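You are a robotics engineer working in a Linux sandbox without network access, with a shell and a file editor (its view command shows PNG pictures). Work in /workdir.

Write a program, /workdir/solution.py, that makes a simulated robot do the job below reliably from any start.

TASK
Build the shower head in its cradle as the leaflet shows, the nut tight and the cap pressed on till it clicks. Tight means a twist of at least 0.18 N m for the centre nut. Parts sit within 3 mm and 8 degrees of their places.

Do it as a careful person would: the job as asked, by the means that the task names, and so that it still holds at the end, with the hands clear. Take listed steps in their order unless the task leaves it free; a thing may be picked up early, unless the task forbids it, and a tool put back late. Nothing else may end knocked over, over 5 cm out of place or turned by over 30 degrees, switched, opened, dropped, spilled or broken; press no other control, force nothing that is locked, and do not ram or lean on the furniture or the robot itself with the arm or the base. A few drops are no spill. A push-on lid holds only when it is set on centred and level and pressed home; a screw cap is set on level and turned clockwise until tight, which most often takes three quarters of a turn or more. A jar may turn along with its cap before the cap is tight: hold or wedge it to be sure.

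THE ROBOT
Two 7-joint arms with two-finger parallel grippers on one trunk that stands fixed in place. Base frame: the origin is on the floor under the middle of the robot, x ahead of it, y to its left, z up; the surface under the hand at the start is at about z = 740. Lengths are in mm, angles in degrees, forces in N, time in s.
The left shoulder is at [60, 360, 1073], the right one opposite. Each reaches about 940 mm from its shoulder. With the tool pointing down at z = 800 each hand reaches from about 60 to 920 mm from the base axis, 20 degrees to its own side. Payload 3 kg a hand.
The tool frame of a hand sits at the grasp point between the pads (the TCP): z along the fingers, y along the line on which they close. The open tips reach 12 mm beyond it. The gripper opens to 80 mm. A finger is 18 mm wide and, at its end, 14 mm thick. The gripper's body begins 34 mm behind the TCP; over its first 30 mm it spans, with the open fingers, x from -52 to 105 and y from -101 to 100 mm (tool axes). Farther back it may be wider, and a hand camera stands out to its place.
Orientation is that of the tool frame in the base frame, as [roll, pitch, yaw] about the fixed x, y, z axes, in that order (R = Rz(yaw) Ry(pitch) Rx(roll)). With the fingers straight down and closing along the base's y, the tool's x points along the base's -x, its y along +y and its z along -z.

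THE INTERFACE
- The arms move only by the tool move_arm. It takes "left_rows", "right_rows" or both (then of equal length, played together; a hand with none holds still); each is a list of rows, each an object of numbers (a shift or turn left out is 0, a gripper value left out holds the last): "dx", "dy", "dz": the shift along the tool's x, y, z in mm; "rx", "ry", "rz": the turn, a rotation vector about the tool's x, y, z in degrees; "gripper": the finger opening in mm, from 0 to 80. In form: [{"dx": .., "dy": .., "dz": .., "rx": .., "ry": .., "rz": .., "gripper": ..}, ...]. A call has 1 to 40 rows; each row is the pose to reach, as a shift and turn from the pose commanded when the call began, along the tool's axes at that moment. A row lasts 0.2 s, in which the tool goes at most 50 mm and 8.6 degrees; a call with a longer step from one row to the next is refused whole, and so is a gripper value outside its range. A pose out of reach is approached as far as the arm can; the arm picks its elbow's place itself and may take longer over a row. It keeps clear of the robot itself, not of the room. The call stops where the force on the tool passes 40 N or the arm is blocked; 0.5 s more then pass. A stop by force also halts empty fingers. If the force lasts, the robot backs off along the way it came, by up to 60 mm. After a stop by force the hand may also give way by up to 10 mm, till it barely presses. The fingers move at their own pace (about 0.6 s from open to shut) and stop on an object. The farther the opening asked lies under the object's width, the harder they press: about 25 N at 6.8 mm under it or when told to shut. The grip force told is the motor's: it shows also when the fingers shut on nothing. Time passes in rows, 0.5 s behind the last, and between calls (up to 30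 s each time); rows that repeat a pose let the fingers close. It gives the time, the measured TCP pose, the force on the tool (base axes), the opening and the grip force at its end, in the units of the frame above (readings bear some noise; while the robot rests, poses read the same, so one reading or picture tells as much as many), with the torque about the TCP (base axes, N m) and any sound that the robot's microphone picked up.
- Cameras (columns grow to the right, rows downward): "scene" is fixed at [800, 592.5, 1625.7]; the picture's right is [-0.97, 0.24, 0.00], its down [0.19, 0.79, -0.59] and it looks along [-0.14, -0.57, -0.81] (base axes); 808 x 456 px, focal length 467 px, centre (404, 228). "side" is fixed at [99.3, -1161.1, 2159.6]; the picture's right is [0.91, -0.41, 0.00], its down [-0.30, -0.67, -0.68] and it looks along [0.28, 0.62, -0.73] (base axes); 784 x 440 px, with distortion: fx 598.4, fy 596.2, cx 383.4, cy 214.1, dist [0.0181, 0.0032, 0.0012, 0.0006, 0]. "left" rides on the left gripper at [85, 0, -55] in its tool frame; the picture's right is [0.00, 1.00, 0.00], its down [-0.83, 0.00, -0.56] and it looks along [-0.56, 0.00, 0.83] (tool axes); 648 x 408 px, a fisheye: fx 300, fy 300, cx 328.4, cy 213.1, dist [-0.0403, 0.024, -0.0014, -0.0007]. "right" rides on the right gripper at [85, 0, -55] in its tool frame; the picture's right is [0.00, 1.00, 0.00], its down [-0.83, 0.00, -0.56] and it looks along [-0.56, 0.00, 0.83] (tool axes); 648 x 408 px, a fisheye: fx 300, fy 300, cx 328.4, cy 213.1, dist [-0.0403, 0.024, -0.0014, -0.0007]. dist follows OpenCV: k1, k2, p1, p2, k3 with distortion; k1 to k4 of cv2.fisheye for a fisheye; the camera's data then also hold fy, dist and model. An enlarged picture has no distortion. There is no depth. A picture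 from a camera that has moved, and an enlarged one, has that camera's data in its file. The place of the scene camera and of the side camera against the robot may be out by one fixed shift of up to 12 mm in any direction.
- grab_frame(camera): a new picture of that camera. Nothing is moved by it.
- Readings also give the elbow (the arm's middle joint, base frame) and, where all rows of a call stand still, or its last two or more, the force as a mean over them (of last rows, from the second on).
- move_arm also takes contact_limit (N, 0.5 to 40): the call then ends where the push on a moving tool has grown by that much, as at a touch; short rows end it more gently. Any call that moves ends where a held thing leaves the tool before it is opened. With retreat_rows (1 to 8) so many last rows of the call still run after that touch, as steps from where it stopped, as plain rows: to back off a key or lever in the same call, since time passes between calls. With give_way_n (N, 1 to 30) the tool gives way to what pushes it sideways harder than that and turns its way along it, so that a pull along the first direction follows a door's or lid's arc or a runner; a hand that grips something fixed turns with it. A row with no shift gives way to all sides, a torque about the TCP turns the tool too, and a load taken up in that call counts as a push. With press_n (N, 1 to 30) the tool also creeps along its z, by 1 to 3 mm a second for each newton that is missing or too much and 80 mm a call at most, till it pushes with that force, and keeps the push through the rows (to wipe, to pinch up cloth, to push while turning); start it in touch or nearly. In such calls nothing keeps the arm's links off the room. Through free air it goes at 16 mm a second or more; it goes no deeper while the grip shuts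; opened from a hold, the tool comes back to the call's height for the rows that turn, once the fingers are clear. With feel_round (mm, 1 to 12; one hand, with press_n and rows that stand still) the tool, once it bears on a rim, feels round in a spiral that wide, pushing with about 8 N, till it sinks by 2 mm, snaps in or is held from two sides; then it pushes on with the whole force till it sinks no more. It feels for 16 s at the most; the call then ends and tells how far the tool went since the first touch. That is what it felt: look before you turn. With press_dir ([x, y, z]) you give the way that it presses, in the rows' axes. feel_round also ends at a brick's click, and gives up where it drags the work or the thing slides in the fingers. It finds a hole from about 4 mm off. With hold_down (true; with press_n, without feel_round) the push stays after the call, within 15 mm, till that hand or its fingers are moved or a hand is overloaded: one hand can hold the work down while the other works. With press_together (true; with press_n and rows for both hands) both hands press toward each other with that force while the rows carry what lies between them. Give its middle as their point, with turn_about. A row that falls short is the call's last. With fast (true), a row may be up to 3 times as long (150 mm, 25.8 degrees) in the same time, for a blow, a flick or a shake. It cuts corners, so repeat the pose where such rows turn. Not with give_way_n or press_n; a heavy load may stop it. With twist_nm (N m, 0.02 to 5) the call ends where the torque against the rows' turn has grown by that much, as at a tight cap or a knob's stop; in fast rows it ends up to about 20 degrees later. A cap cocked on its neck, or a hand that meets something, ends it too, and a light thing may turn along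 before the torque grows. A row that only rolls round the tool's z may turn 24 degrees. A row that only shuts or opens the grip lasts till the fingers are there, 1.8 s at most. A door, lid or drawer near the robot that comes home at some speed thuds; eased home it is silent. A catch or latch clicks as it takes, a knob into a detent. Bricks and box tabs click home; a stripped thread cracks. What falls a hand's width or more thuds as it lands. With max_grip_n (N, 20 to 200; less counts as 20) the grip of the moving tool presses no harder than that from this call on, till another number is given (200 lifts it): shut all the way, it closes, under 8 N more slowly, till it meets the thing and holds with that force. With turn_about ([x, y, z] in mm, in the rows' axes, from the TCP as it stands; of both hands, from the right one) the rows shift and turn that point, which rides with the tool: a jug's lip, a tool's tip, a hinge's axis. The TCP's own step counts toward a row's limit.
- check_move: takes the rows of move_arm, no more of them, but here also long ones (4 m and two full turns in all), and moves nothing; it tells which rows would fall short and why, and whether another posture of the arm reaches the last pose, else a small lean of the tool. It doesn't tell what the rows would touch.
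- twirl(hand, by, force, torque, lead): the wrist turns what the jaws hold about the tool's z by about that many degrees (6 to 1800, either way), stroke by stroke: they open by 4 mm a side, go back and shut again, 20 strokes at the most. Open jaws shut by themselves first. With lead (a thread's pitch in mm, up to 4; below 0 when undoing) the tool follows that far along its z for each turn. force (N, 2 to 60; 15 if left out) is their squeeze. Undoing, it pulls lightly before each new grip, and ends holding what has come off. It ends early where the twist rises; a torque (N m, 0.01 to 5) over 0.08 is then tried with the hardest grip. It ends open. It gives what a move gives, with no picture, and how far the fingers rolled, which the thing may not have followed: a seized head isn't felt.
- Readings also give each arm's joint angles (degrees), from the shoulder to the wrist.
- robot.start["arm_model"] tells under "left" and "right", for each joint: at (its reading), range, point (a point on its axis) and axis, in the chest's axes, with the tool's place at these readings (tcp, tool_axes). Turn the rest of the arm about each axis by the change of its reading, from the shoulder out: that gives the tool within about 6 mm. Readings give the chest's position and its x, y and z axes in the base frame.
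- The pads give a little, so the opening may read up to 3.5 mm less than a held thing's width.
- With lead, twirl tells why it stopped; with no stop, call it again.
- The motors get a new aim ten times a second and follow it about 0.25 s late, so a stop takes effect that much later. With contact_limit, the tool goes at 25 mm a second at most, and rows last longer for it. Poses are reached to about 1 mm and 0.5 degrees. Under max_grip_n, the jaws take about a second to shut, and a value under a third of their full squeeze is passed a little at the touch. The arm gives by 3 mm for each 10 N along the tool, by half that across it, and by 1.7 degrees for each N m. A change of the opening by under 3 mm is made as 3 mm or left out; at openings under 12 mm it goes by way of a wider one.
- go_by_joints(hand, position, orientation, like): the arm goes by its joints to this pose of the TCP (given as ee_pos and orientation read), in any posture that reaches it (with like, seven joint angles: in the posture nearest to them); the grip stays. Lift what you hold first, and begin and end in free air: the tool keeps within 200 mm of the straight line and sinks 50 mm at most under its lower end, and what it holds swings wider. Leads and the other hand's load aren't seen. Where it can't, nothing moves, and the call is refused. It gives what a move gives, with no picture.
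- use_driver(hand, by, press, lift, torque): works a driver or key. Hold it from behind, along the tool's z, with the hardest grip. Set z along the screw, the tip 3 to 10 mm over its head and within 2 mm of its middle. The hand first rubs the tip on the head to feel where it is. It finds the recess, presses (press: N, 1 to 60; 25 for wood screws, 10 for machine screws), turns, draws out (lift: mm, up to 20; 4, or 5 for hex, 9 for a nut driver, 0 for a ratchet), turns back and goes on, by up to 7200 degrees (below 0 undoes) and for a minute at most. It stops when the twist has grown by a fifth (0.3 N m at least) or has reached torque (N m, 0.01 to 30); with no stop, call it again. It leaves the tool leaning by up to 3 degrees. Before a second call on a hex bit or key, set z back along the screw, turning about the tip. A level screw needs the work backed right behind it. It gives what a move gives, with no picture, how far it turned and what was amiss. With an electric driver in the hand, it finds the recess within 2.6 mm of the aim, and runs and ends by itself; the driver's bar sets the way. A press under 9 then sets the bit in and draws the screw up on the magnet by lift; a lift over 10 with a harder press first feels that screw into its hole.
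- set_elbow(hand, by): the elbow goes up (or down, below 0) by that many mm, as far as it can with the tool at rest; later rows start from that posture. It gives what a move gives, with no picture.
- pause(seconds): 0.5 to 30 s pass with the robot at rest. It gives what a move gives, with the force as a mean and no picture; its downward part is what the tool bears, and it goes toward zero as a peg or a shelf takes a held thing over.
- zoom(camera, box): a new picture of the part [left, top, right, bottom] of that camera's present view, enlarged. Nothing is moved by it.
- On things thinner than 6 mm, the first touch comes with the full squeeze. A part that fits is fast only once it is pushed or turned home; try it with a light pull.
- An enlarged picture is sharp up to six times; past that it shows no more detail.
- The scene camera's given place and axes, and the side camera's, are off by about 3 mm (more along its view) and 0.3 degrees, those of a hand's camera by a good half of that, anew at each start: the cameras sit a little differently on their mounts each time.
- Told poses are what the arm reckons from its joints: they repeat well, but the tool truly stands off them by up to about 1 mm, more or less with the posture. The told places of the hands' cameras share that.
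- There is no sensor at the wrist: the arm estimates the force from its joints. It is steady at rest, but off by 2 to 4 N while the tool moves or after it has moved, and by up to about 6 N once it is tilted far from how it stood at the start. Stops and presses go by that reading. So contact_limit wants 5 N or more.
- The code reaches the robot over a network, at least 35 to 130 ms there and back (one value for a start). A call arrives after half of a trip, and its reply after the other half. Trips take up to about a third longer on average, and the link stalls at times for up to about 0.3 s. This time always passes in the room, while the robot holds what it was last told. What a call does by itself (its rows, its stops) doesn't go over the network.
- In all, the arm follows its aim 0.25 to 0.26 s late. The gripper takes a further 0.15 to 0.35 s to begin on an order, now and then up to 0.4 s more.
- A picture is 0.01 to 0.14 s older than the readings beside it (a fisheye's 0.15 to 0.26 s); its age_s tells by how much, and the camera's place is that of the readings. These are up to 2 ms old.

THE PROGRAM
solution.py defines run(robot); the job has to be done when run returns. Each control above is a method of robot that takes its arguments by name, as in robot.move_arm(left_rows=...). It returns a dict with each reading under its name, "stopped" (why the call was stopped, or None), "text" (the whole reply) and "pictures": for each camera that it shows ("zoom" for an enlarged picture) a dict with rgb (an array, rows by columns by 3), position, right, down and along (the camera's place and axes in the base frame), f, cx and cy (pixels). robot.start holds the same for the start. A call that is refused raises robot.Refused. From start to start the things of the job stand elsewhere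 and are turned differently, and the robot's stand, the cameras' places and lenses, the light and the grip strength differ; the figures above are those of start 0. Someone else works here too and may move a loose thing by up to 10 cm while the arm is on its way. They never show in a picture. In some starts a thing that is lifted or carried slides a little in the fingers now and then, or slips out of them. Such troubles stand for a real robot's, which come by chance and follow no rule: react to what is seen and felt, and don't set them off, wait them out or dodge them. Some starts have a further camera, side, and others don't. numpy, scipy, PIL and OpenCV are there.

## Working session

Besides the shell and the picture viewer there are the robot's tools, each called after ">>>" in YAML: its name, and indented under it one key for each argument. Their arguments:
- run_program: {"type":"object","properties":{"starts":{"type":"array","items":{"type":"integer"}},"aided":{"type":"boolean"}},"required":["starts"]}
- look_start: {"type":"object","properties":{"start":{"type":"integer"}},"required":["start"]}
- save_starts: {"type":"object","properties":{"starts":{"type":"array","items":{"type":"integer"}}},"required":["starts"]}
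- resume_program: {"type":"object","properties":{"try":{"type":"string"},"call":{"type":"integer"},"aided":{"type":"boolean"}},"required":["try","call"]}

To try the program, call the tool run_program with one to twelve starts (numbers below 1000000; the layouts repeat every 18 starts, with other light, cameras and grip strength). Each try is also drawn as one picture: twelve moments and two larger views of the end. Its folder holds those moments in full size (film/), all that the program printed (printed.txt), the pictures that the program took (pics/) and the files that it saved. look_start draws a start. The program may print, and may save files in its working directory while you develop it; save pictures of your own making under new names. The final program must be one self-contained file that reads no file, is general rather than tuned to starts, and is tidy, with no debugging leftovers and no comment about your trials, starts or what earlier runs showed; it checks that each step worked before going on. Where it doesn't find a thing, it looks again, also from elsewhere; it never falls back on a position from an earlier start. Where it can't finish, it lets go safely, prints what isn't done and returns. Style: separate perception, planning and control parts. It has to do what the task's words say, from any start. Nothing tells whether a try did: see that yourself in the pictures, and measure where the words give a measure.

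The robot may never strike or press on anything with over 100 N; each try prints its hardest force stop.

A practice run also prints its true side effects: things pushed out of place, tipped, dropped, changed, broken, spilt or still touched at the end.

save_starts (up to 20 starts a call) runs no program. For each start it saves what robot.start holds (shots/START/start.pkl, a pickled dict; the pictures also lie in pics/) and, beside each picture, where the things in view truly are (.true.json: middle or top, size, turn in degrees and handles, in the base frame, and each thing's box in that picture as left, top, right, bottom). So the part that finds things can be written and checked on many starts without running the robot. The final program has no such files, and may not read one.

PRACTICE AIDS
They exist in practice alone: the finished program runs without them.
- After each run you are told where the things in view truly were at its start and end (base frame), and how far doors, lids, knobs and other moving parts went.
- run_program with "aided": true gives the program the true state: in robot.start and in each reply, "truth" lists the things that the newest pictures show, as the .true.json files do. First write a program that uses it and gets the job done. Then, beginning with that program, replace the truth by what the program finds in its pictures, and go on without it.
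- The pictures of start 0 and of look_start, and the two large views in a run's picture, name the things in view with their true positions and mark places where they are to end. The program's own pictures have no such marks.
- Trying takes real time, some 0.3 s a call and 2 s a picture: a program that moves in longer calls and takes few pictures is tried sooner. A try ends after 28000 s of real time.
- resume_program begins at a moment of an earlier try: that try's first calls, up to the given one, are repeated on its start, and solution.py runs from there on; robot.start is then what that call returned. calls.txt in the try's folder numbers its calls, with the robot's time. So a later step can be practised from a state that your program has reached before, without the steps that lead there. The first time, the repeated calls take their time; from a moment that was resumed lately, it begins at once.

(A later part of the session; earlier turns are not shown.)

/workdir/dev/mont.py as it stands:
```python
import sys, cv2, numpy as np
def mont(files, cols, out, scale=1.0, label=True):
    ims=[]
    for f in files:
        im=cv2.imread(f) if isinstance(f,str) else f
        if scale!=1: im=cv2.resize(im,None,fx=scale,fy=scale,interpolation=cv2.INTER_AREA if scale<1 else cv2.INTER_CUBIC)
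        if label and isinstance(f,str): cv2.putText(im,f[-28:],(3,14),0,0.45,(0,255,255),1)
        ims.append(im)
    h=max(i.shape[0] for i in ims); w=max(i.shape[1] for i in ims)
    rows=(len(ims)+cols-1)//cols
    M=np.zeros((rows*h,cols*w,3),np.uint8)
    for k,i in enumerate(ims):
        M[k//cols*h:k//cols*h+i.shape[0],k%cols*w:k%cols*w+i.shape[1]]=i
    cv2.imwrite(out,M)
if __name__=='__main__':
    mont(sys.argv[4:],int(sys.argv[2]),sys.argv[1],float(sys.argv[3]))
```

```bash
cd /workdir; grep -n -E "^(>>|<<|!!)|loose" runs/019_start1/log.txt | cut -c1-260 | sed -n 1,140p
```

```text
1:>> find_world   [call 0]
42:<< find_world 
60:>> update   [call 64]
75:   loose [('spray fac', 761, -264, 758), ('seal', 584, 194, 750), ('pod carri', 748, 291, 759), ('strainer', 512, 78, 745), ('flow limi', 860, 54, 745), ('rain pod', 782, 8, 750), ('rain pod', 558, -448, 750), ('rain pod', 630, -190, 750), ('mist pod', 556,
76:>> bring_in strainer  [call 64]
77:>> choose strainer  [call 64]
78:<< choose grasp(strainer@[512.    78.   740.37] tilt 0.0 yaw 0.0 L yaw -66 lean -0 open 44 cost 5.7)
79:>> take grasp(strainer@[512.    78.   740.37] tilt 0.0 yaw 0.0 L yaw -66 lean -0 open 44 cost 5.7) strainer  [call 64]
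87:>> insert strainer  [call 71]
89:>> check_load   [call 72]
92:>> sighted_seat strainer  [call 73]
94:<< sighted_seat [649.55   0.21 789.47] yaw 0.0
95:>> lower_onto [649.55   0.21 789.47] yaw -10.0 strainer 9.072469201166337  [call 74]
100:<< lower_onto True
103:>> inspect strainer  [call 80]
107:<< inspect strainer@[649.72   1.11 789.14] tilt 0.1 yaw -0.0
108:>> is_seated strainer@[649.72   1.11 789.14] tilt 0.1 yaw -0.0 strainer  [call 83]
109:<< is_seated True
110:>> bring_in flow limiter  [call 83]
111:>> choose flow limiter  [call 83]
112:<< choose grasp(flow limiter@[860.    54.   740.37] tilt 0.0 yaw 0.0 L yaw -174 lean -30 open 35 cost 25.1)
113:>> take grasp(flow limiter@[860.    54.   740.37] tilt 0.0 yaw 0.0 L yaw -174 lean -30 open 35 cost 25.1) flow limiter  [call 83]
121:>> insert flow limiter  [call 90]
123:>> check_load   [call 91]
126:>> sighted_seat flow limiter  [call 92]
128:<< sighted_seat [649.51  -0.19 798.54] yaw -0.0
129:>> lower_onto [649.51  -0.19 798.54] yaw 97.0 flow limiter 0.3  [call 93]
134:<< lower_onto True
137:>> inspect flow limiter  [call 99]
141:<< inspect flow limiter@[649.39   0.73 798.87] tilt 0.3 yaw 0.0
142:>> is_seated flow limiter@[649.39   0.73 798.87] tilt 0.3 yaw 0.0 flow limiter  [call 102]
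143:<< is_seated True
144:>> bring_in seal  [call 102]
145:>> choose seal  [call 102]
146:<< choose grasp(seal@[584.   194.29 747.67] tilt 1.5 yaw 0.0 L yaw -96 lean -0 open 17 cost 3.0)
147:>> take grasp(seal@[584.   194.29 747.67] tilt 1.5 yaw 0.0 L yaw -96 lean -0 open 17 cost 3.0) seal  [call 102]
155:>> insert seal  [call 109]
157:>> check_load   [call 110]
160:>> sighted_seat seal  [call 111]
162:<< sighted_seat [649.58   0.5  801.33] yaw 0.0
163:>> lower_onto [649.58   0.5  801.33] yaw 15.0 seal 13.272974211968881  [call 112]
168:<< lower_onto True
171:>> inspect seal  [call 118]
175:<< inspect seal@[649.56   0.56 801.59] tilt 0.0 yaw -0.0
176:>> is_seated seal@[649.56   0.56 801.59] tilt 0.0 yaw -0.0 seal  [call 120]
177:<< is_seated True
178:>> bring_in pod carrier  [call 120]
179:>> choose pod carrier  [call 120]
180:<< choose grasp(pod carrier@[748.21 291.11 751.18] tilt 0.6 yaw -0.6 L yaw -55 lean -0 open 34 cost 2.8)
181:>> take grasp(pod carrier@[748.21 291.11 751.18] tilt 0.6 yaw -0.6 L yaw -55 lean -0 open 34 cost 2.8) pod carrier  [call 120]
189:>> insert pod carrier  [call 127]
191:>> check_load   [call 128]
194:>> sighted_seat pod carrier  [call 129]
195:<< sighted_seat [649.47   0.44 806.97] yaw 0.0
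196:>> lower_onto [649.47   0.44 806.97] yaw 0.0 pod carrier 0.3  [call 129]
203:<< lower_onto True
206:>> inspect pod carrier  [call 137]
210:<< inspect pod carrier@[649.91   0.02 807.51] tilt 0.1 yaw 0.1
211:>> is_seated pod carrier@[649.91   0.02 807.51] tilt 0.1 yaw 0.1 pod carrier  [call 139]
212:<< is_seated True
213:>> bring_in rain pod60  [call 139]
214:>> choose rain pod60  [call 139]
215:<< choose grasp(rain pod@[ 558.   -448.    740.37] tilt 0.0 yaw 0.0 R yaw 36 lean -0 open 34 cost -2.1)
216:>> take grasp(rain pod@[ 558.   -448.    740.37] tilt 0.0 yaw 0.0 R yaw 36 lean -0 open 34 cost -2.1) rain pod60  [call 139]
225:>> insert rain pod60  [call 147]
227:>> check_load   [call 148]
231:>> sighted_seat rain pod60  [call 149]
233:<< sighted_seat [672.66  39.94 811.07] yaw 0.0
234:>> lower_onto [672.66  39.94 811.07] yaw 42.0 rain pod60 0.3  [call 150]
239:<< lower_onto True
242:>> inspect rain pod60  [call 156]
247:<< inspect rain pod@[672.45  39.22 811.95] tilt 0.7 yaw -0.0
248:>> is_seated rain pod@[672.45  39.22 811.95] tilt 0.7 yaw -0.0 rain pod60  [call 159]
249:<< is_seated True
250:>> bring_in rain pod180  [call 159]
251:>> choose rain pod180  [call 159]
252:<< choose grasp(rain pod@[ 630.   -190.    740.37] tilt 0.0 yaw 0.0 R yaw 60 lean -0 open 34 cost 3.9)
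253:>> take grasp(rain pod@[ 630.   -190.    740.37] tilt 0.0 yaw 0.0 R yaw 60 lean -0 open 34 cost 3.9) rain pod180  [call 159]
261:>> insert rain pod180  [call 166]
263:!! TROUBLE in insert: the rain pod slipped out of the right hand
264:>> let_go   [call 167]
266:>> inspect rain pod180  [call 168]
287:>> update   [call 198]
294:   loose [('spray fac', 761, -264, 758), ('rain pod', 782, 8, 750), ('rain pod', 622, -134, 750), ('mist pod', 484, -216, 750), ('mist pod', 520, -98, 750), ('mist pod', 556, -328, 750), ('turbine', 886, -362, 745), ('centre nu', 754, 294, 746), ('trim cap
295:>> choose rain pod180  [call 198]
296:<< choose grasp(rain pod@[ 622.   -134.    740.37] tilt 0.0 yaw 0.0 R yaw 72 lean -0 open 34 cost 8.7)
297:>> take grasp(rain pod@[ 622.   -134.    740.37] tilt 0.0 yaw 0.0 R yaw 72 lean -0 open 34 cost 8.7) rain pod180  [call 198]
305:>> insert rain pod180  [call 205]
307:>> check_load   [call 206]
310:>> sighted_seat rain pod180  [call 207]
312:<< sighted_seat [603.56  -0.05 811.61] yaw 0.0
313:>> lower_onto [603.56  -0.05 811.61] yaw -2.0 rain pod180 0.3  [call 208]
318:<< lower_onto True
321:>> inspect rain pod180  [call 214]
327:<< inspect rain pod@[603.36  -0.69 812.01] tilt 0.5 yaw 0.1
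328:>> is_seated rain pod@[603.36  -0.69 812.01] tilt 0.5 yaw 0.1 rain pod180  [call 217]
329:<< is_seated True
330:>> bring_in rain pod300  [call 217]
331:>> choose rain pod300  [call 217]
347:>> update   [call 244]
350:   loose [('spray fac', 760, -264, 757), ('rain pod', 782, 8, 750), ('mist pod', 556, -328, 750), ('mist pod', 520, -98, 750), ('mist pod', 484, -216, 750), ('turbine', 886, -362, 745), ('centre nu', 754, 294, 746), ('trim cap', 328, 708, 748)]
365:>> update   [call 270]
372:   loose [('spray fac', 761, -263, 758), ('rain pod', 782, 8, 750), ('mist pod', 484, -216, 750), ('mist pod', 520, -98, 750), ('mist pod', 556, -330, 750), ('turbine', 886, -362, 745), ('centre nu', 754, 294, 746), ('trim cap', 572, 378, 748)]
387:>> update   [call 296]
394:   loose [('spray fac', 761, -263, 757), ('rain pod', 782, 8, 750), ('mist pod', 484, -218, 750), ('mist pod', 520, -98, 750), ('mist pod', 556, -328, 750), ('turbine', 886, -362, 745), ('centre nu', 754, 294, 746), ('trim cap', 572, 378, 748)]
409:>> update   [call 322]
412:   loose [('spray fac', 761, -264, 758), ('rain pod', 782, 8, 750), ('mist pod', 558, -328, 750), ('mist pod', 484, -216, 750), ('mist pod', 520, -98, 750), ('turbine', 886, -362, 745), ('centre nu', 754, 294, 746), ('trim cap', 572, 378, 748)]
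427:>> update   [call 348]
432:   loose [('spray fac', 761, -263, 758), ('rain pod', 782, 8, 750), ('mist pod', 484, -216, 750), ('mist pod', 522, -98, 750), ('mist pod', 558, -330, 750), ('turbine', 886, -362, 745), ('centre nu', 754, 294, 746), ('trim cap', 572, 378, 748)]
447:>> update   [call 374]
454:   loose [('spray fac', 761, -263, 757), ('rain pod', 782, 8, 750), ('mist pod', 484, -218, 750), ('mist pod', 556, -328, 750), ('mist pod', 520, -98, 750), ('turbine', 886, -362, 745), ('centre nu', 754, 294, 746), ('trim cap', 572, 378, 748)]
469:>> update   [call 400]
472:   loose [('spray fac', 761, -264, 758), ('rain pod', 782, 8, 750), ('mist pod', 558, -328, 750), ('mist pod', 522, -98, 750), ('mist pod', 484, -218, 750), ('turbine', 886, -362, 745), ('centre nu', 754, 294, 746), ('trim cap', 572, 378, 748)]
487:>> update   [call 426]
494:   loose [('spray fac', 761, -264, 758), ('rain pod', 782, 8, 750), ('mist pod', 484, -216, 750), ('mist pod', 556, -330, 750), ('mist pod', 522, -98, 750), ('turbine', 886, -362, 745), ('centre nu', 754, 294, 746), ('trim cap', 572, 378, 748)]
495:!! TROUBLE in choose: it is nowhere to be seen or to be reached
496:>> let_go   [call 426]
498:>> inspect rain pod300  [call 427]
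519:>> update   [call 457]
526:   loose [('spray fac', 761, -264, 758), ('rain pod', 782, 8, 750), ('mist pod', 484, -218, 750), ('mist pod', 522, -98, 750), ('mist pod', 558, -328, 750), ('turbine', 886, -362, 745), ('centre nu', 754, 294, 746), ('trim cap', 572, 378, 748)]
527:>> choose rain pod300  [call 457]
542:>> update   [call 483]
545:   loose [('spray fac', 761, -264, 758), ('rain pod', 782, 8, 750), ('mist pod', 558, -328, 750), ('mist pod', 522, -98, 750), ('mist pod', 484, -216, 750), ('turbine', 886, -364, 745), ('centre nu', 754, 294, 746), ('trim cap', 572, 378, 748)]
560:>> update   [call 509]
565:   loose [('spray fac', 761, -264, 758), ('rain pod', 782, 8, 750), ('mist pod', 484, -216, 750), ('mist pod', 556, -330, 750), ('mist pod', 522, -98, 750), ('turbine', 888, -362, 745), ('centre nu', 754, 294, 746), ('trim cap', 572, 378, 748)]
580:>> update   [call 535]
587:   loose [('spray fac', 761, -264, 758), ('rain pod', 782, 8, 750), ('mist pod', 484, -218, 750), ('mist pod', 520, -98, 750), ('mist pod', 556, -330, 750), ('turbine', 886, -362, 745), ('centre nu', 754, 294, 746), ('trim cap', 572, 378, 748)]
602:>> update   [call 561]
605:   loose [('spray fac', 761, -264, 758), ('rain pod', 782, 8, 750), ('mist pod', 520, -98, 750), ('mist pod', 558, -328, 750), ('mist pod', 484, -216, 750), ('turbine', 888, -362, 745), ('centre nu', 754, 294, 746), ('trim cap', 572, 378, 748)]
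620:>> update   [call 587]
625:   loose [('spray fac', 761, -264, 758), ('rain pod', 782, 8, 750), ('mist pod', 484, -216, 750), ('mist pod', 558, -330, 750), ('mist pod', 520, -98, 750), ('turbine', 886, -362, 745), ('centre nu', 754, 294, 746), ('trim cap', 572, 378, 748)]
640:>> update   [call 613]
647:   loose [('spray fac', 761, -263, 758), ('rain pod', 782, 8, 750), ('mist pod', 484, -218, 750), ('mist pod', 520, -98, 750), ('mist pod', 556, -328, 750), ('turbine', 886, -362, 745), ('centre nu', 754, 294, 746), ('trim cap', 572, 378, 748)]
662:>> update   [call 639]
667:   loose [('spray fac', 761, -263, 757), ('rain pod', 782, 8, 750), ('mist pod', 520, -98, 750), ('mist pod', 484, -216, 750), ('mist pod', 558, -328, 750), ('turbine', 886, -362, 745), ('centre nu', 754, 294, 746), ('trim cap', 326, 708, 748)]
682:>> update   [call 665]
687:   loose [('spray fac', 761, -264, 758), ('rain pod', 782, 8, 750), ('mist pod', 484, -216, 750), ('mist pod', 520, -98, 750), ('mist pod', 556, -330, 750), ('turbine', 888, -362, 745), ('centre nu', 754, 294, 746), ('trim cap', 328, 710, 748)]
688:!! TROUBLE in choose: it is nowhere to be seen or to be reached
689:>> let_go   [call 665]
691:>> inspect rain pod300  [call 666]
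```

View /workdir/runs/019_start1/film.png

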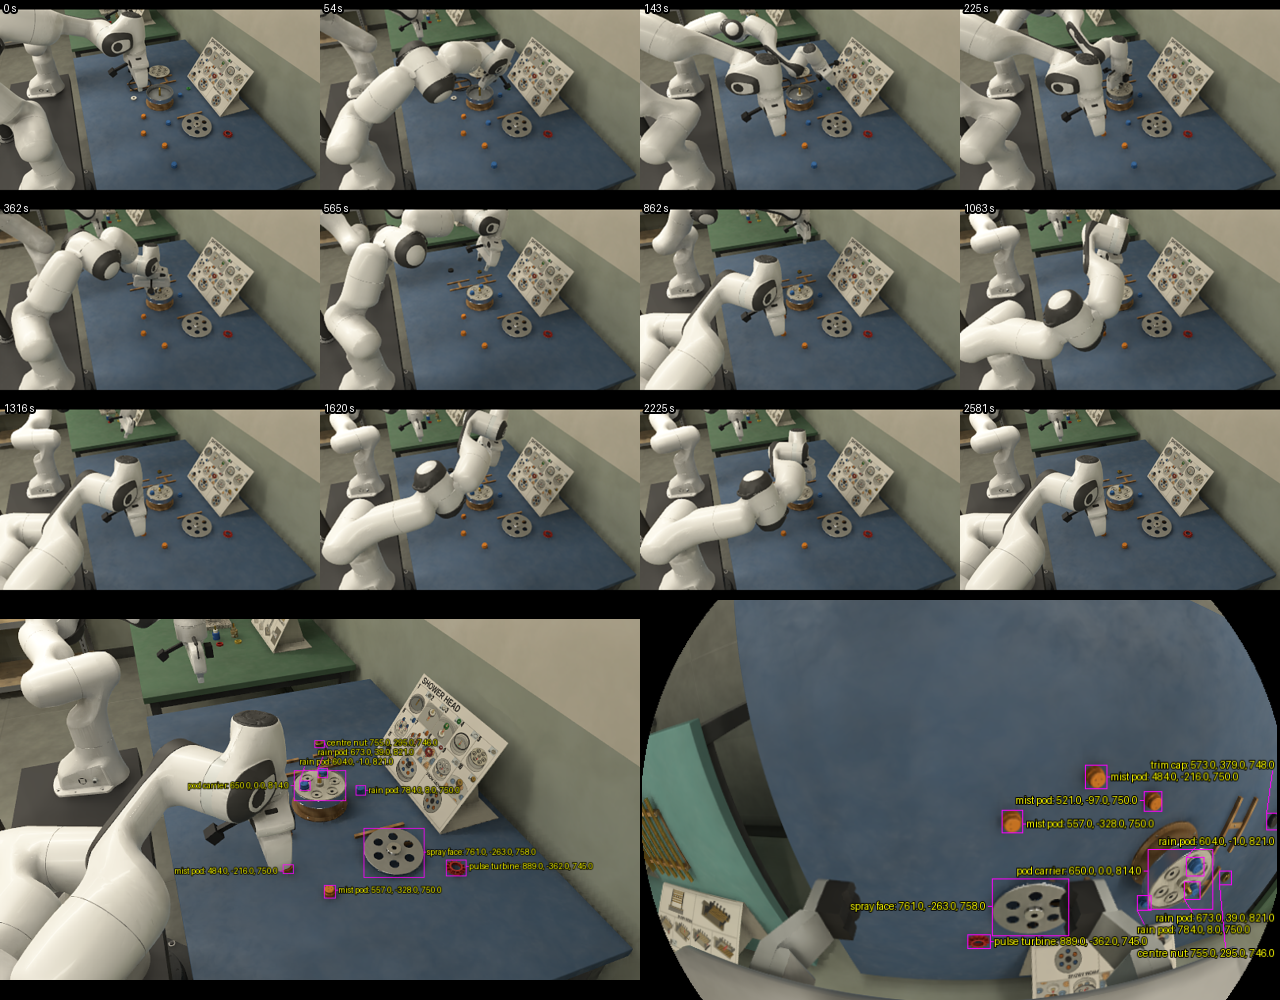

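```bash
cd /workdir; python3 dev/mont.py view/m.png 2 1.0 runs/019_start1/survey3.png runs/019_start12/survey4.png runs/019_start15/survey12.png runs/019_start6/survey5.png runs/019_start10/survey3.png runs/019_start4/survey0.png; ls runs/019_start1/pics | head -40; du -sh runs; df -h . | tail -1
```

```text
000_left.json
000_left.png
000_right.json
000_right.png
000_scene.json
000_scene.png
000_side.json
000_side.png
005_left.json
005_left.png
009_right.json
009_right.png
013_zoom.json
013_zoom.png
015_zoom.json
015_zoom.png
018_zoom.json
018_zoom.png
020_zoom.json
020_zoom.png
023_left.json
023_left.png
025_zoom.json
025_zoom.png
030_zoom.json
030_zoom.png
033_zoom.json
033_zoom.png
035_zoom.json
035_zoom.png
038_zoom.json
038_zoom.png
040_right.json
040_right.png
043_zoom.json
043_zoom.png
051_left.json
051_left.png
053_left.json
053_left.png
2.6G	runs
/dev/vda        252G  4.1G   78G   5% /
```

View /workdir/view/m.png

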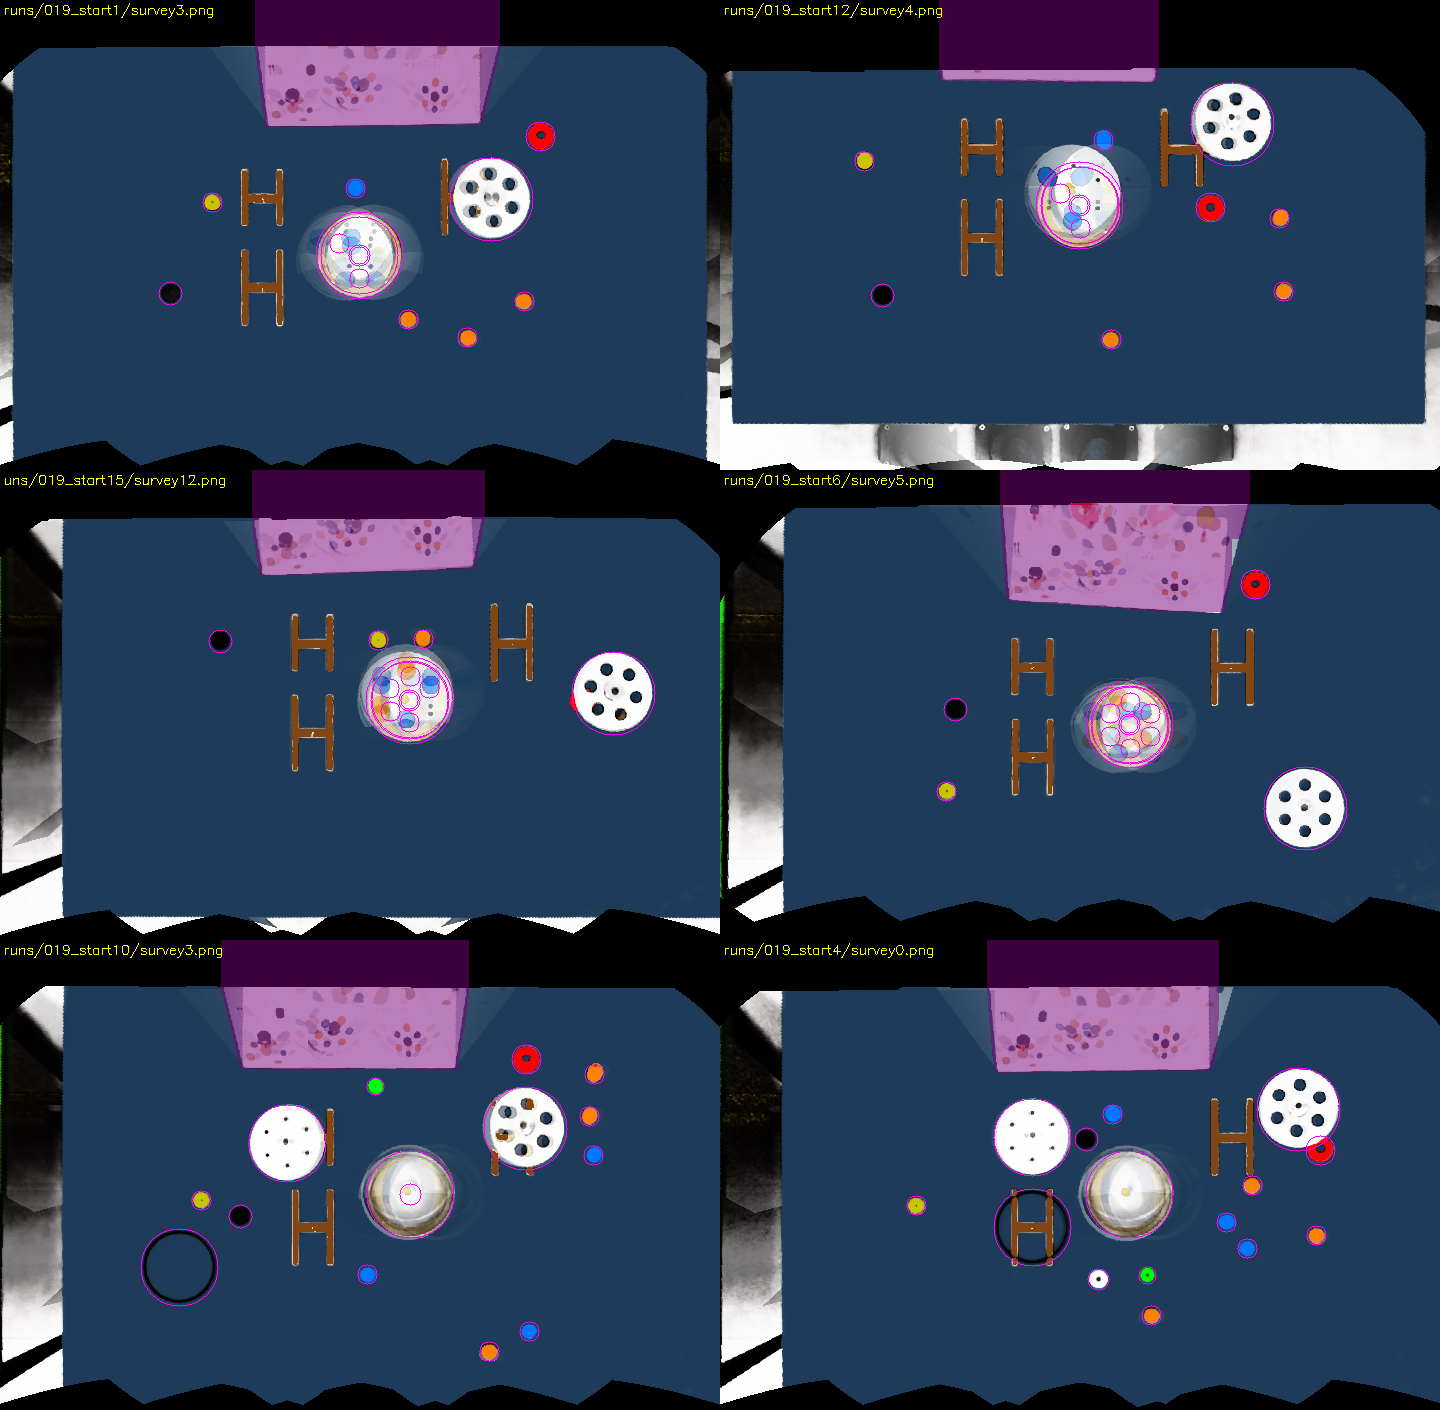

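```bash
cd /workdir; for s in 12 15 6 10; do echo == $s; grep -n -E "^(!!|<< choose)|loose" runs/019_start$s/log.txt | cut -c1-330 | head -24; done; cat dev/tplan.py
```

```text
== 12
61:   loose [('spray fac', 911, -305, 754), ('pod carri', 866, 195, 757), ('seal', 684, 194, 751), ('strainer', 566, 54, 745), ('flow limi', 634, 42, 744), ('rain pod', 660, -158, 750), ('rain pod', 632, -100, 750), ('rain pod', 878, -48, 750), ('mist pod', 722, -402, 750), ('mist pod', 576, -408, 750), ('mist pod', 480, -64, 75
64:<< choose grasp(strainer@[566.    54.   740.17] tilt 0.0 yaw 0.0 L yaw -78 lean -0 open 44 cost 6.6)
99:<< choose grasp(flow limiter@[634.    42.   740.17] tilt 0.0 yaw 0.0 L yaw -192 lean -8 open 35 cost 14.2)
133:<< choose grasp(seal@[684.39 194.46 747.71] tilt 0.9 yaw -0.0 L yaw -96 lean -0 open 17 cost 4.0)
169:<< choose grasp(pod carrier@[865.85 194.74 749.41] tilt 0.6 yaw 0.1 L yaw -60 lean 15 open 34 cost 13.2)
203:<< choose grasp(rain pod@[ 660.   -158.    740.17] tilt 0.0 yaw 0.0 R yaw 60 lean 8 open 34 cost 8.7)
209:!! TROUBLE in take: the rain pod isn't where it was seen
240:   loose [('spray fac', 910, -305, 754), ('rain pod', 632, -100, 750), ('rain pod', 586, -146, 750), ('rain pod', 878, -50, 750), ('mist pod', 722, -400, 750), ('mist pod', 480, -64, 750), ('mist pod', 576, -408, 750), ('turbine', 744, -262, 745), ('centre nu', 836, 430, 746), ('trim cap', 568, 394, 748)]
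242:<< choose grasp(rain pod@[ 586.   -146.    740.17] tilt 0.0 yaw 0.0 R yaw 66 lean 8 open 34 cost 8.3)
278:<< choose grasp(rain pod@[ 632.   -100.    740.17] tilt 0.0 yaw 0.0 R yaw 72 lean -0 open 34 cost 6.0)
338:   loose [('spray fac', 911, -305, 754), ('rain pod', 878, -50, 750), ('mist pod', 724, -402, 750), ('mist pod', 480, -64, 750), ('mist pod', 576, -408, 750), ('turbine', 744, -262, 745), ('centre nu', 838, 430, 746), ('trim cap', 568, 394, 748)]
360:   loose [('spray fac', 910, -305, 755), ('rain pod', 876, -48, 750), ('mist pod', 722, -402, 750), ('mist pod', 480, -64, 750), ('mist pod', 576, -408, 750), ('turbine', 744, -262, 745), ('centre nu', 838, 430, 746), ('trim cap', 568, 394, 748)]
382:   loose [('spray fac', 911, -305, 754), ('rain pod', 878, -48, 750), ('mist pod', 722, -400, 750), ('mist pod', 480, -64, 750), ('mist pod', 576, -408, 750), ('turbine', 744, -262, 745), ('centre nu', 836, 430, 746), ('trim cap', 568, 394, 748)]
404:   loose [('spray fac', 911, -305, 755), ('rain pod', 876, -48, 750), ('mist pod', 724, -402, 750), ('mist pod', 482, -64, 750), ('mist pod', 578, -408, 750), ('turbine', 744, -262, 745), ('centre nu', 838, 430, 746), ('trim cap', 568, 394, 748)]
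426:   loose [('spray fac', 911, -304, 754), ('rain pod', 876, -48, 750), ('mist pod', 724, -402, 750), ('mist pod', 480, -64, 750), ('mist pod', 576, -408, 750), ('turbine', 744, -262, 745), ('centre nu', 838, 428, 746), ('trim cap', 568, 394, 748)]
448:   loose [('spray fac', 911, -304, 755), ('rain pod', 878, -48, 750), ('mist pod', 722, -402, 750), ('mist pod', 576, -408, 750), ('mist pod', 480, -64, 750), ('turbine', 744, -262, 745), ('centre nu', 838, 430, 746), ('trim cap', 568, 394, 748)]
470:   loose [('spray fac', 911, -304, 755), ('rain pod', 878, -48, 750), ('mist pod', 480, -64, 750), ('mist pod', 724, -402, 750), ('mist pod', 576, -408, 750), ('turbine', 744, -262, 745), ('centre nu', 836, 430, 746), ('trim cap', 394, 706, 748)]
492:   loose [('spray fac', 911, -304, 754), ('rain pod', 876, -50, 750), ('mist pod', 480, -64, 750), ('mist pod', 722, -402, 750), ('mist pod', 576, -408, 750), ('turbine', 744, -262, 745), ('centre nu', 836, 428, 746), ('trim cap', 390, 710, 748)]
493:!! TROUBLE in choose: it is nowhere to be seen or to be reached
524:   loose [('spray fac', 912, -305, 755), ('rain pod', 878, -50, 750), ('mist pod', 724, -402, 750), ('mist pod', 576, -408, 750), ('mist pod', 480, -64, 750), ('turbine', 744, -262, 745), ('centre nu', 838, 430, 746), ('trim cap', 568, 394, 748)]
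547:   loose [('spray fac', 911, -305, 755), ('rain pod', 878, -48, 750), ('mist pod', 480, -64, 750), ('mist pod', 724, -402, 750), ('mist pod', 576, -410, 750), ('turbine', 744, -262, 745), ('centre nu', 838, 430, 746), ('trim cap', 394, 708, 748)]
569:   loose [('spray fac', 911, -304, 754), ('rain pod', 876, -48, 750), ('mist pod', 722, -402, 750), ('mist pod', 480, -64, 750), ('mist pod', 576, -408, 750), ('turbine', 744, -262, 745), ('centre nu', 838, 430, 746), ('trim cap', 390, 708, 748)]
591:   loose [('spray fac', 911, -305, 754), ('rain pod', 878, -48, 750), ('mist pod', 722, -402, 750), ('mist pod', 480, -64, 750), ('mist pod', 576, -408, 750), ('turbine', 744, -262, 745), ('centre nu', 838, 430, 746), ('trim cap', 568, 394, 748)]
613:   loose [('spray fac', 911, -305, 754), ('rain pod', 876, -48, 750), ('mist pod', 724, -402, 750), ('mist pod', 480, -64, 750), ('mist pod', 578, -408, 750), ('turbine', 744, -262, 745), ('centre nu', 838, 430, 746), ('trim cap', 392, 706, 748)]
== 15
66:   loose [('spray fac', 844, -486, 753), ('seal', 633, 94, 750), ('pod carri', 535, 328, 749), ('strainer', 842, -406, 745), ('flow limi', 490, -6, 744), ('rain pod', 672, -262, 750), ('rain pod', 554, -398, 750), ('rain pod', 562, -138, 750), ('mist pod', 822, -126, 750), ('mist pod', 646, -376, 750), ('mist pod', 444, -260,
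79:!! TROUBLE in put_aside: the spray face slipped out of the right hand
80:!! TROUBLE in choose: the spray face slipped out of the right hand
118:   loose [('spray fac', 714, -506, 754), ('pod carri', 535, 327, 749), ('seal', 634, 94, 751), ('strainer', 842, -406, 745), ('flow limi', 490, -6, 744), ('rain pod', 562, -138, 750), ('rain pod', 672, -260, 750), ('rain pod', 554, -396, 750), ('mist pod', 822, -128, 750), ('mist pod', 444, -260, 750), ('mist pod', 646, -374
120:<< choose grasp(strainer@[ 842.   -406.    740.17] tilt 0.0 yaw 0.0 R yaw 42 lean -0 open 44 cost 1.4)
157:<< choose grasp(flow limiter@[490.    -6.   740.17] tilt 0.0 yaw 0.0 R yaw 84 lean -0 open 35 cost 7.2)
194:<< choose grasp(seal@[634.06  94.15 747.71] tilt 1.0 yaw 0.0 L yaw -96 lean -0 open 17 cost 5.7)
229:<< choose grasp(pod carrier@[534.65 327.2  741.39] tilt 0.6 yaw -25.1 L yaw -49 lean -0 open 34 cost -0.0)
262:<< choose grasp(rain pod@[ 554.   -396.    740.17] tilt 0.0 yaw 0.0 R yaw 42 lean -0 open 34 cost -1.2)
299:<< choose grasp(rain pod@[ 672.   -260.    740.17] tilt 0.0 yaw 0.0 R yaw 54 lean -0 open 34 cost 2.7)
335:<< choose grasp(rain pod@[ 562.   -138.    740.17] tilt 0.0 yaw 0.0 R yaw 48 lean -0 open 34 cost 4.8)
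373:<< choose grasp(mist pod@[ 646.   -374.    740.17] tilt 0.0 yaw 0.0 R yaw 42 lean -0 open 34 cost 0.1)
409:<< choose grasp(mist pod@[ 444.   -260.    740.17] tilt 0.0 yaw 0.0 R yaw 60 lean -0 open 34 cost 0.6)
466:   loose [('spray fac', 713, -507, 753), ('mist pod', 822, -128, 750), ('centre nu', 818, -40, 746), ('trim cap', 816, 278, 748)]
488:   loose [('spray fac', 713, -505, 752), ('mist pod', 820, -126, 750), ('centre nu', 818, -38, 746), ('trim cap', 816, 278, 748)]
510:   loose [('spray fac', 715, -505, 754), ('mist pod', 824, -128, 750), ('centre nu', 820, -40, 746), ('trim cap', 816, 278, 748)]
532:   loose [('spray fac', 713, -507, 753), ('mist pod', 822, -128, 750), ('centre nu', 820, -38, 746), ('trim cap', 816, 278, 748)]
554:   loose [('spray fac', 713, -506, 752), ('mist pod', 822, -126, 750), ('centre nu', 818, -38, 746), ('trim cap', 816, 278, 748)]
576:   loose [('spray fac', 714, -506, 753), ('mist pod', 822, -126, 750), ('centre nu', 818, -38, 746), ('trim cap', 816, 278, 748)]
598:   loose [('spray fac', 713, -507, 753), ('mist pod', 822, -128, 750), ('centre nu', 820, -38, 746), ('trim cap', 818, 278, 748)]
620:   loose [('spray fac', 714, -507, 754), ('mist pod', 822, -128, 750), ('centre nu', 820, -38, 746), ('trim cap', 816, 278, 748)]
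621:!! TROUBLE in choose: it is nowhere to be seen or to be reached
652:   loose [('spray fac', 714, -506, 754), ('mist pod', 822, -128, 750), ('centre nu', 820, -40, 746), ('trim cap', 816, 280, 748)]
675:   loose [('spray fac', 713, -507, 753), ('mist pod', 822, -128, 750), ('centre nu', 820, -38, 746), ('trim cap', 816, 278, 748)]
== 6
74:   loose [('seal', 585, 93, 751), ('spray fac', 749, -474, 751), ('pod carri', 765, 92, 759), ('strainer', 818, -72, 745), ('flow limi', 772, -152, 744), ('rain pod', 476, -310, 750), ('rain pod', 602, -254, 750), ('rain pod', 636, -336, 750), ('mist pod', 552, -270, 750), ('mist pod', 560, -532, 750), ('mist pod', 546, -402,
77:<< choose grasp(strainer@[818.   -72.   740.17] tilt 0.0 yaw 0.0 R yaw 210 lean -15 open 44 cost 17.6)
115:<< choose grasp(flow limiter@[ 772.   -152.    740.17] tilt 0.0 yaw 0.0 R yaw 120 lean 8 open 35 cost 14.5)
164:<< choose grasp(seal@[584.69  93.12 748.2 ] tilt 0.8 yaw -0.0 L yaw -96 lean -0 open 17 cost 5.3)
202:<< choose grasp(pod carrier@[764.74  91.89 751.01] tilt 0.6 yaw -0.4 L yaw -66 lean -0 open 34 cost 7.4)
238:<< choose grasp(rain pod@[ 476.   -310.    740.17] tilt 0.0 yaw 0.0 R yaw 54 lean -0 open 34 cost -0.2)
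275:<< choose grasp(rain pod@[ 636.   -336.    740.17] tilt 0.0 yaw 0.0 R yaw 48 lean -0 open 34 cost 0.8)
312:<< choose grasp(rain pod@[ 602.   -254.    740.17] tilt 0.0 yaw 0.0 R yaw 54 lean -0 open 34 cost 2.2)
347:<< choose grasp(mist pod@[ 560.   -532.    740.17] tilt 0.0 yaw 0.0 R yaw 24 lean -0 open 34 cost -3.6)
383:<< choose grasp(mist pod@[ 546.   -402.    740.17] tilt 0.0 yaw 0.0 R yaw 42 lean -0 open 34 cost -1.4)
392:!! TROUBLE in take: the fingers didn't close on the mist pod
423:   loose [('spray fac', 749, -473, 751), ('mist pod', 552, -270, 750), ('mist pod', 586, -348, 750), ('turbine', 928, -352, 745), ('centre nu', 516, 266, 746), ('trim cap', 680, 248, 748)]
425:<< choose grasp(mist pod@[ 586.   -348.    740.17] tilt 0.0 yaw 0.0 R yaw 48 lean -0 open 34 cost 0.1)
460:<< choose grasp(mist pod@[ 552.   -270.    740.17] tilt 0.0 yaw 0.0 R yaw 54 lean -0 open 34 cost 1.4)
534:   loose [('spray fac', 483, -451, 749), ('turbine', 928, -352, 745), ('centre nu', 516, 266, 746), ('trim cap', 680, 248, 748)]
556:   loose [('spray fac', 483, -451, 749), ('turbine', 928, -350, 745), ('centre nu', 518, 266, 746), ('trim cap', 680, 248, 748)]
578:   loose [('spray fac', 483, -452, 751), ('turbine', 928, -350, 745), ('centre nu', 516, 266, 746), ('trim cap', 680, 248, 748)]
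600:   loose [('spray fac', 483, -451, 749), ('turbine', 930, -352, 745), ('centre nu', 516, 266, 746), ('trim cap', 680, 248, 748)]
622:   loose [('spray fac', 484, -451, 749), ('turbine', 928, -352, 745), ('centre nu', 516, 266, 746), ('trim cap', 680, 248, 748)]
644:   loose [('spray fac', 483, -451, 750), ('turbine', 928, -352, 745), ('centre nu', 516, 266, 746), ('trim cap', 680, 248, 748)]
666:   loose [('spray fac', 484, -451, 750), ('turbine', 928, -352, 745), ('centre nu', 518, 266, 746), ('trim cap', 680, 248, 748)]
688:   loose [('spray fac', 484, -451, 750), ('turbine', 930, -352, 745), ('centre nu', 516, 266, 746), ('trim cap', 680, 248, 748)]
689:!! TROUBLE in choose: it is nowhere to be seen or to be reached
720:   loose [('spray fac', 483, -451, 750), ('turbine', 928, -350, 745), ('centre nu', 516, 266, 746), ('trim cap', 680, 248, 748)]
== 10
73:   loose [('spray fac', 782, -333, 758), ('seal', 585, 94, 752), ('pod carri', 753, 145, 757), ('strainer', 638, 100, 745), ('flow limi', 866, -32, 745), ('rain pod', 728, -470, 751), ('rain pod', 490, -16, 751), ('rain pod', 376, -340, 751), ('mist pod', 890, -470, 751), ('mist pod', 804, -460, 751), ('mist pod', 336, -258, 
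123:   loose [('spray fac', 782, -332, 758), ('pod carri', 754, 146, 756), ('seal', 506, 360, 743), ('strainer', 640, 100, 745), ('flow limi', 866, -32, 745), ('rain pod', 728, -470, 751), ('rain pod', 490, -16, 751), ('rain pod', 376, -340, 751), ('mist pod', 806, -460, 751), ('mist pod', 890, -470, 751), ('mist pod', 336, -260
124:<< choose grasp(strainer@[640.   100.   740.71] tilt 0.0 yaw 0.0 L yaw -78 lean -0 open 44 cost 7.5)
158:<< choose grasp(flow limiter@[866.   -32.   740.71] tilt 0.0 yaw 0.0 R yaw 174 lean -38 open 35 cost 29.5)
166:!! TROUBLE in take: the fingers met something over the flow limiter
205:   loose [('seal', 506, 360, 741), ('spray fac', 781, -331, 758), ('pod carri', 753, 146, 757), ('flow limi', 866, -32, 745), ('rain pod', 490, -16, 751), ('rain pod', 728, -470, 751), ('rain pod', 376, -338, 751), ('mist pod', 890, -472, 751), ('mist pod', 806, -460, 751), ('mist pod', 336, -258, 751), ('turbine', 920, -334
207:<< choose grasp(flow limiter@[866.   -32.   740.71] tilt 0.0 yaw 0.0 R yaw 174 lean -38 open 35 cost 29.5)
214:!! TROUBLE in take: the fingers met something over the flow limiter
253:   loose [('spray fac', 783, -331, 757), ('seal', 506, 360, 741), ('pod carri', 753, 145, 757), ('flow limi', 866, -32, 745), ('rain pod', 376, -340, 751), ('rain pod', 728, -468, 751), ('rain pod', 490, -16, 751), ('mist pod', 890, -470, 751), ('mist pod', 806, -460, 751), ('mist pod', 336, -260, 751), ('turbine', 920, -334
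255:<< choose grasp(flow limiter@[866.   -32.   740.71] tilt 0.0 yaw 0.0 R yaw 174 lean -38 open 35 cost 29.5)
262:!! TROUBLE in take: the fingers met something over the flow limiter
301:   loose [('spray fac', 782, -332, 758), ('pod carri', 755, 146, 756), ('seal', 506, 361, 742), ('flow limi', 866, -32, 745), ('rain pod', 728, -470, 751), ('rain pod', 376, -338, 751), ('rain pod', 490, -16, 751), ('mist pod', 804, -460, 751), ('mist pod', 890, -470, 751), ('mist pod', 336, -260, 751), ('turbine', 920, -334
303:<< choose grasp(flow limiter@[866.   -32.   740.71] tilt 0.0 yaw 0.0 R yaw 174 lean -38 open 35 cost 29.5)
310:!! TROUBLE in take: the fingers met something over the flow limiter
349:   loose [('seal', 507, 360, 741), ('spray fac', 782, -331, 757), ('pod carri', 753, 146, 757), ('flow limi', 866, -30, 745), ('rain pod', 376, -340, 751), ('rain pod', 728, -470, 751), ('rain pod', 490, -18, 751), ('mist pod', 890, -470, 751), ('mist pod', 806, -460, 751), ('mist pod', 336, -260, 751), ('turbine', 920, -334
351:<< choose grasp(flow limiter@[866.   -30.   740.71] tilt 0.0 yaw 0.0 R yaw 180 lean -38 open 35 cost 29.6)
357:!! TROUBLE in take: the right hand was stopped: stopped in row 3 (right hand): the arm was blocked; the commanded pose is now the measured one
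396:   loose [('spray fac', 783, -331, 758), ('seal', 506, 360, 742), ('pod carri', 753, 146, 756), ('flow limi', 866, -32, 745), ('rain pod', 490, -16, 751), ('rain pod', 378, -340, 751), ('rain pod', 728, -470, 751), ('mist pod', 892, -470, 751), ('mist pod', 806, -460, 751), ('mist pod', 336, -258, 751), ('turbine', 922, -332
398:<< choose grasp(flow limiter@[866.   -32.   740.71] tilt 0.0 yaw 0.0 R yaw 174 lean -38 open 35 cost 29.5)
405:!! TROUBLE in take: the fingers met something over the flow limiter
444:   loose [('spray fac', 782, -332, 758), ('pod carri', 755, 146, 756), ('seal', 506, 361, 742), ('flow limi', 866, -34, 745), ('rain pod', 728, -470, 751), ('rain pod', 490, -16, 751), ('rain pod', 376, -340, 751), ('mist pod', 804, -460, 751), ('mist pod', 890, -470, 751), ('mist pod', 336, -260, 751), ('turbine', 920, -334
446:<< choose grasp(flow limiter@[866.   -34.   740.71] tilt 0.0 yaw 0.0 R yaw 174 lean -38 open 35 cost 29.5)
453:!! TROUBLE in take: the fingers met something over the flow limiter
492:   loose [('seal', 507, 360, 742), ('spray fac', 782, -331, 757), ('pod carri', 753, 146, 757), ('flow limi', 866, -30, 745), ('rain pod', 490, -16, 751), ('rain pod', 376, -340, 751), ('rain pod', 728, -470, 751), ('mist pod', 890, -470, 751), ('mist pod', 806, -460, 751), ('mist pod', 336, -258, 751), ('turbine', 922, -332
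import sys,time,glob,pickle,json
exec(open('dev/tdet.py').read().split("if __name__")[0].replace('[1-4]','[1-5]'))
for s in map(int,sys.argv[1:]):
    tv=TopView(load(s),740); H=tv.find_housing(); H.pose[2,3]=740; w=World(H); w.update(tv)
    st=pickle.load(open(f'shots/{s}/start.pkl','rb'))
    arms=[Arm(np.add(st['chest position'],st['arm_model'][n]['point'][0])) for n in('left','right')]
    out=[]; t0=time.time()
    for step in STEPS:
        parts=[t for t in w.loose if t.model is step.model]
        gs=[plan_grasp(arms,p,w,step) for p in parts if not w.covering(p)]
        if any(gs):
            g=min(filter(None,gs),key=lambda g:g.cost); load_=Thing(step.model,inverse(g.local)); r=plan_release(g.arm,load_,w.seat(step),w.terrain([g.part]),step.drop)
            c=w.terrain([g.part]).clearance(apply(g.tool,hand_points(step.model.width,g.opening))[None])[0]
            out.append('%s:%s l%.0f c%d d%.1f'%(step.model.name.split()[-1][:4],'LR'[arms.index(g.arm)],np.degrees(np.arcsin(-g.local[2,0])),c,r.drop)); w.loose.remove(g.part)
        else:
            g=plan_clearing(arms,parts,w,step,[]); out.append('%s:NONE(%d cov %s)->%s'%(step.model.name,len(parts),[o.model.name for p in parts for o in w.covering(p)],g and g.part.model.name))
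            if parts: w.loose.remove(parts[0])
        w.fitted.append(Thing(step.model,w.seat(step)))
    print(s,'%.0fs'%(time.time()-t0),' | '.join(out))
```

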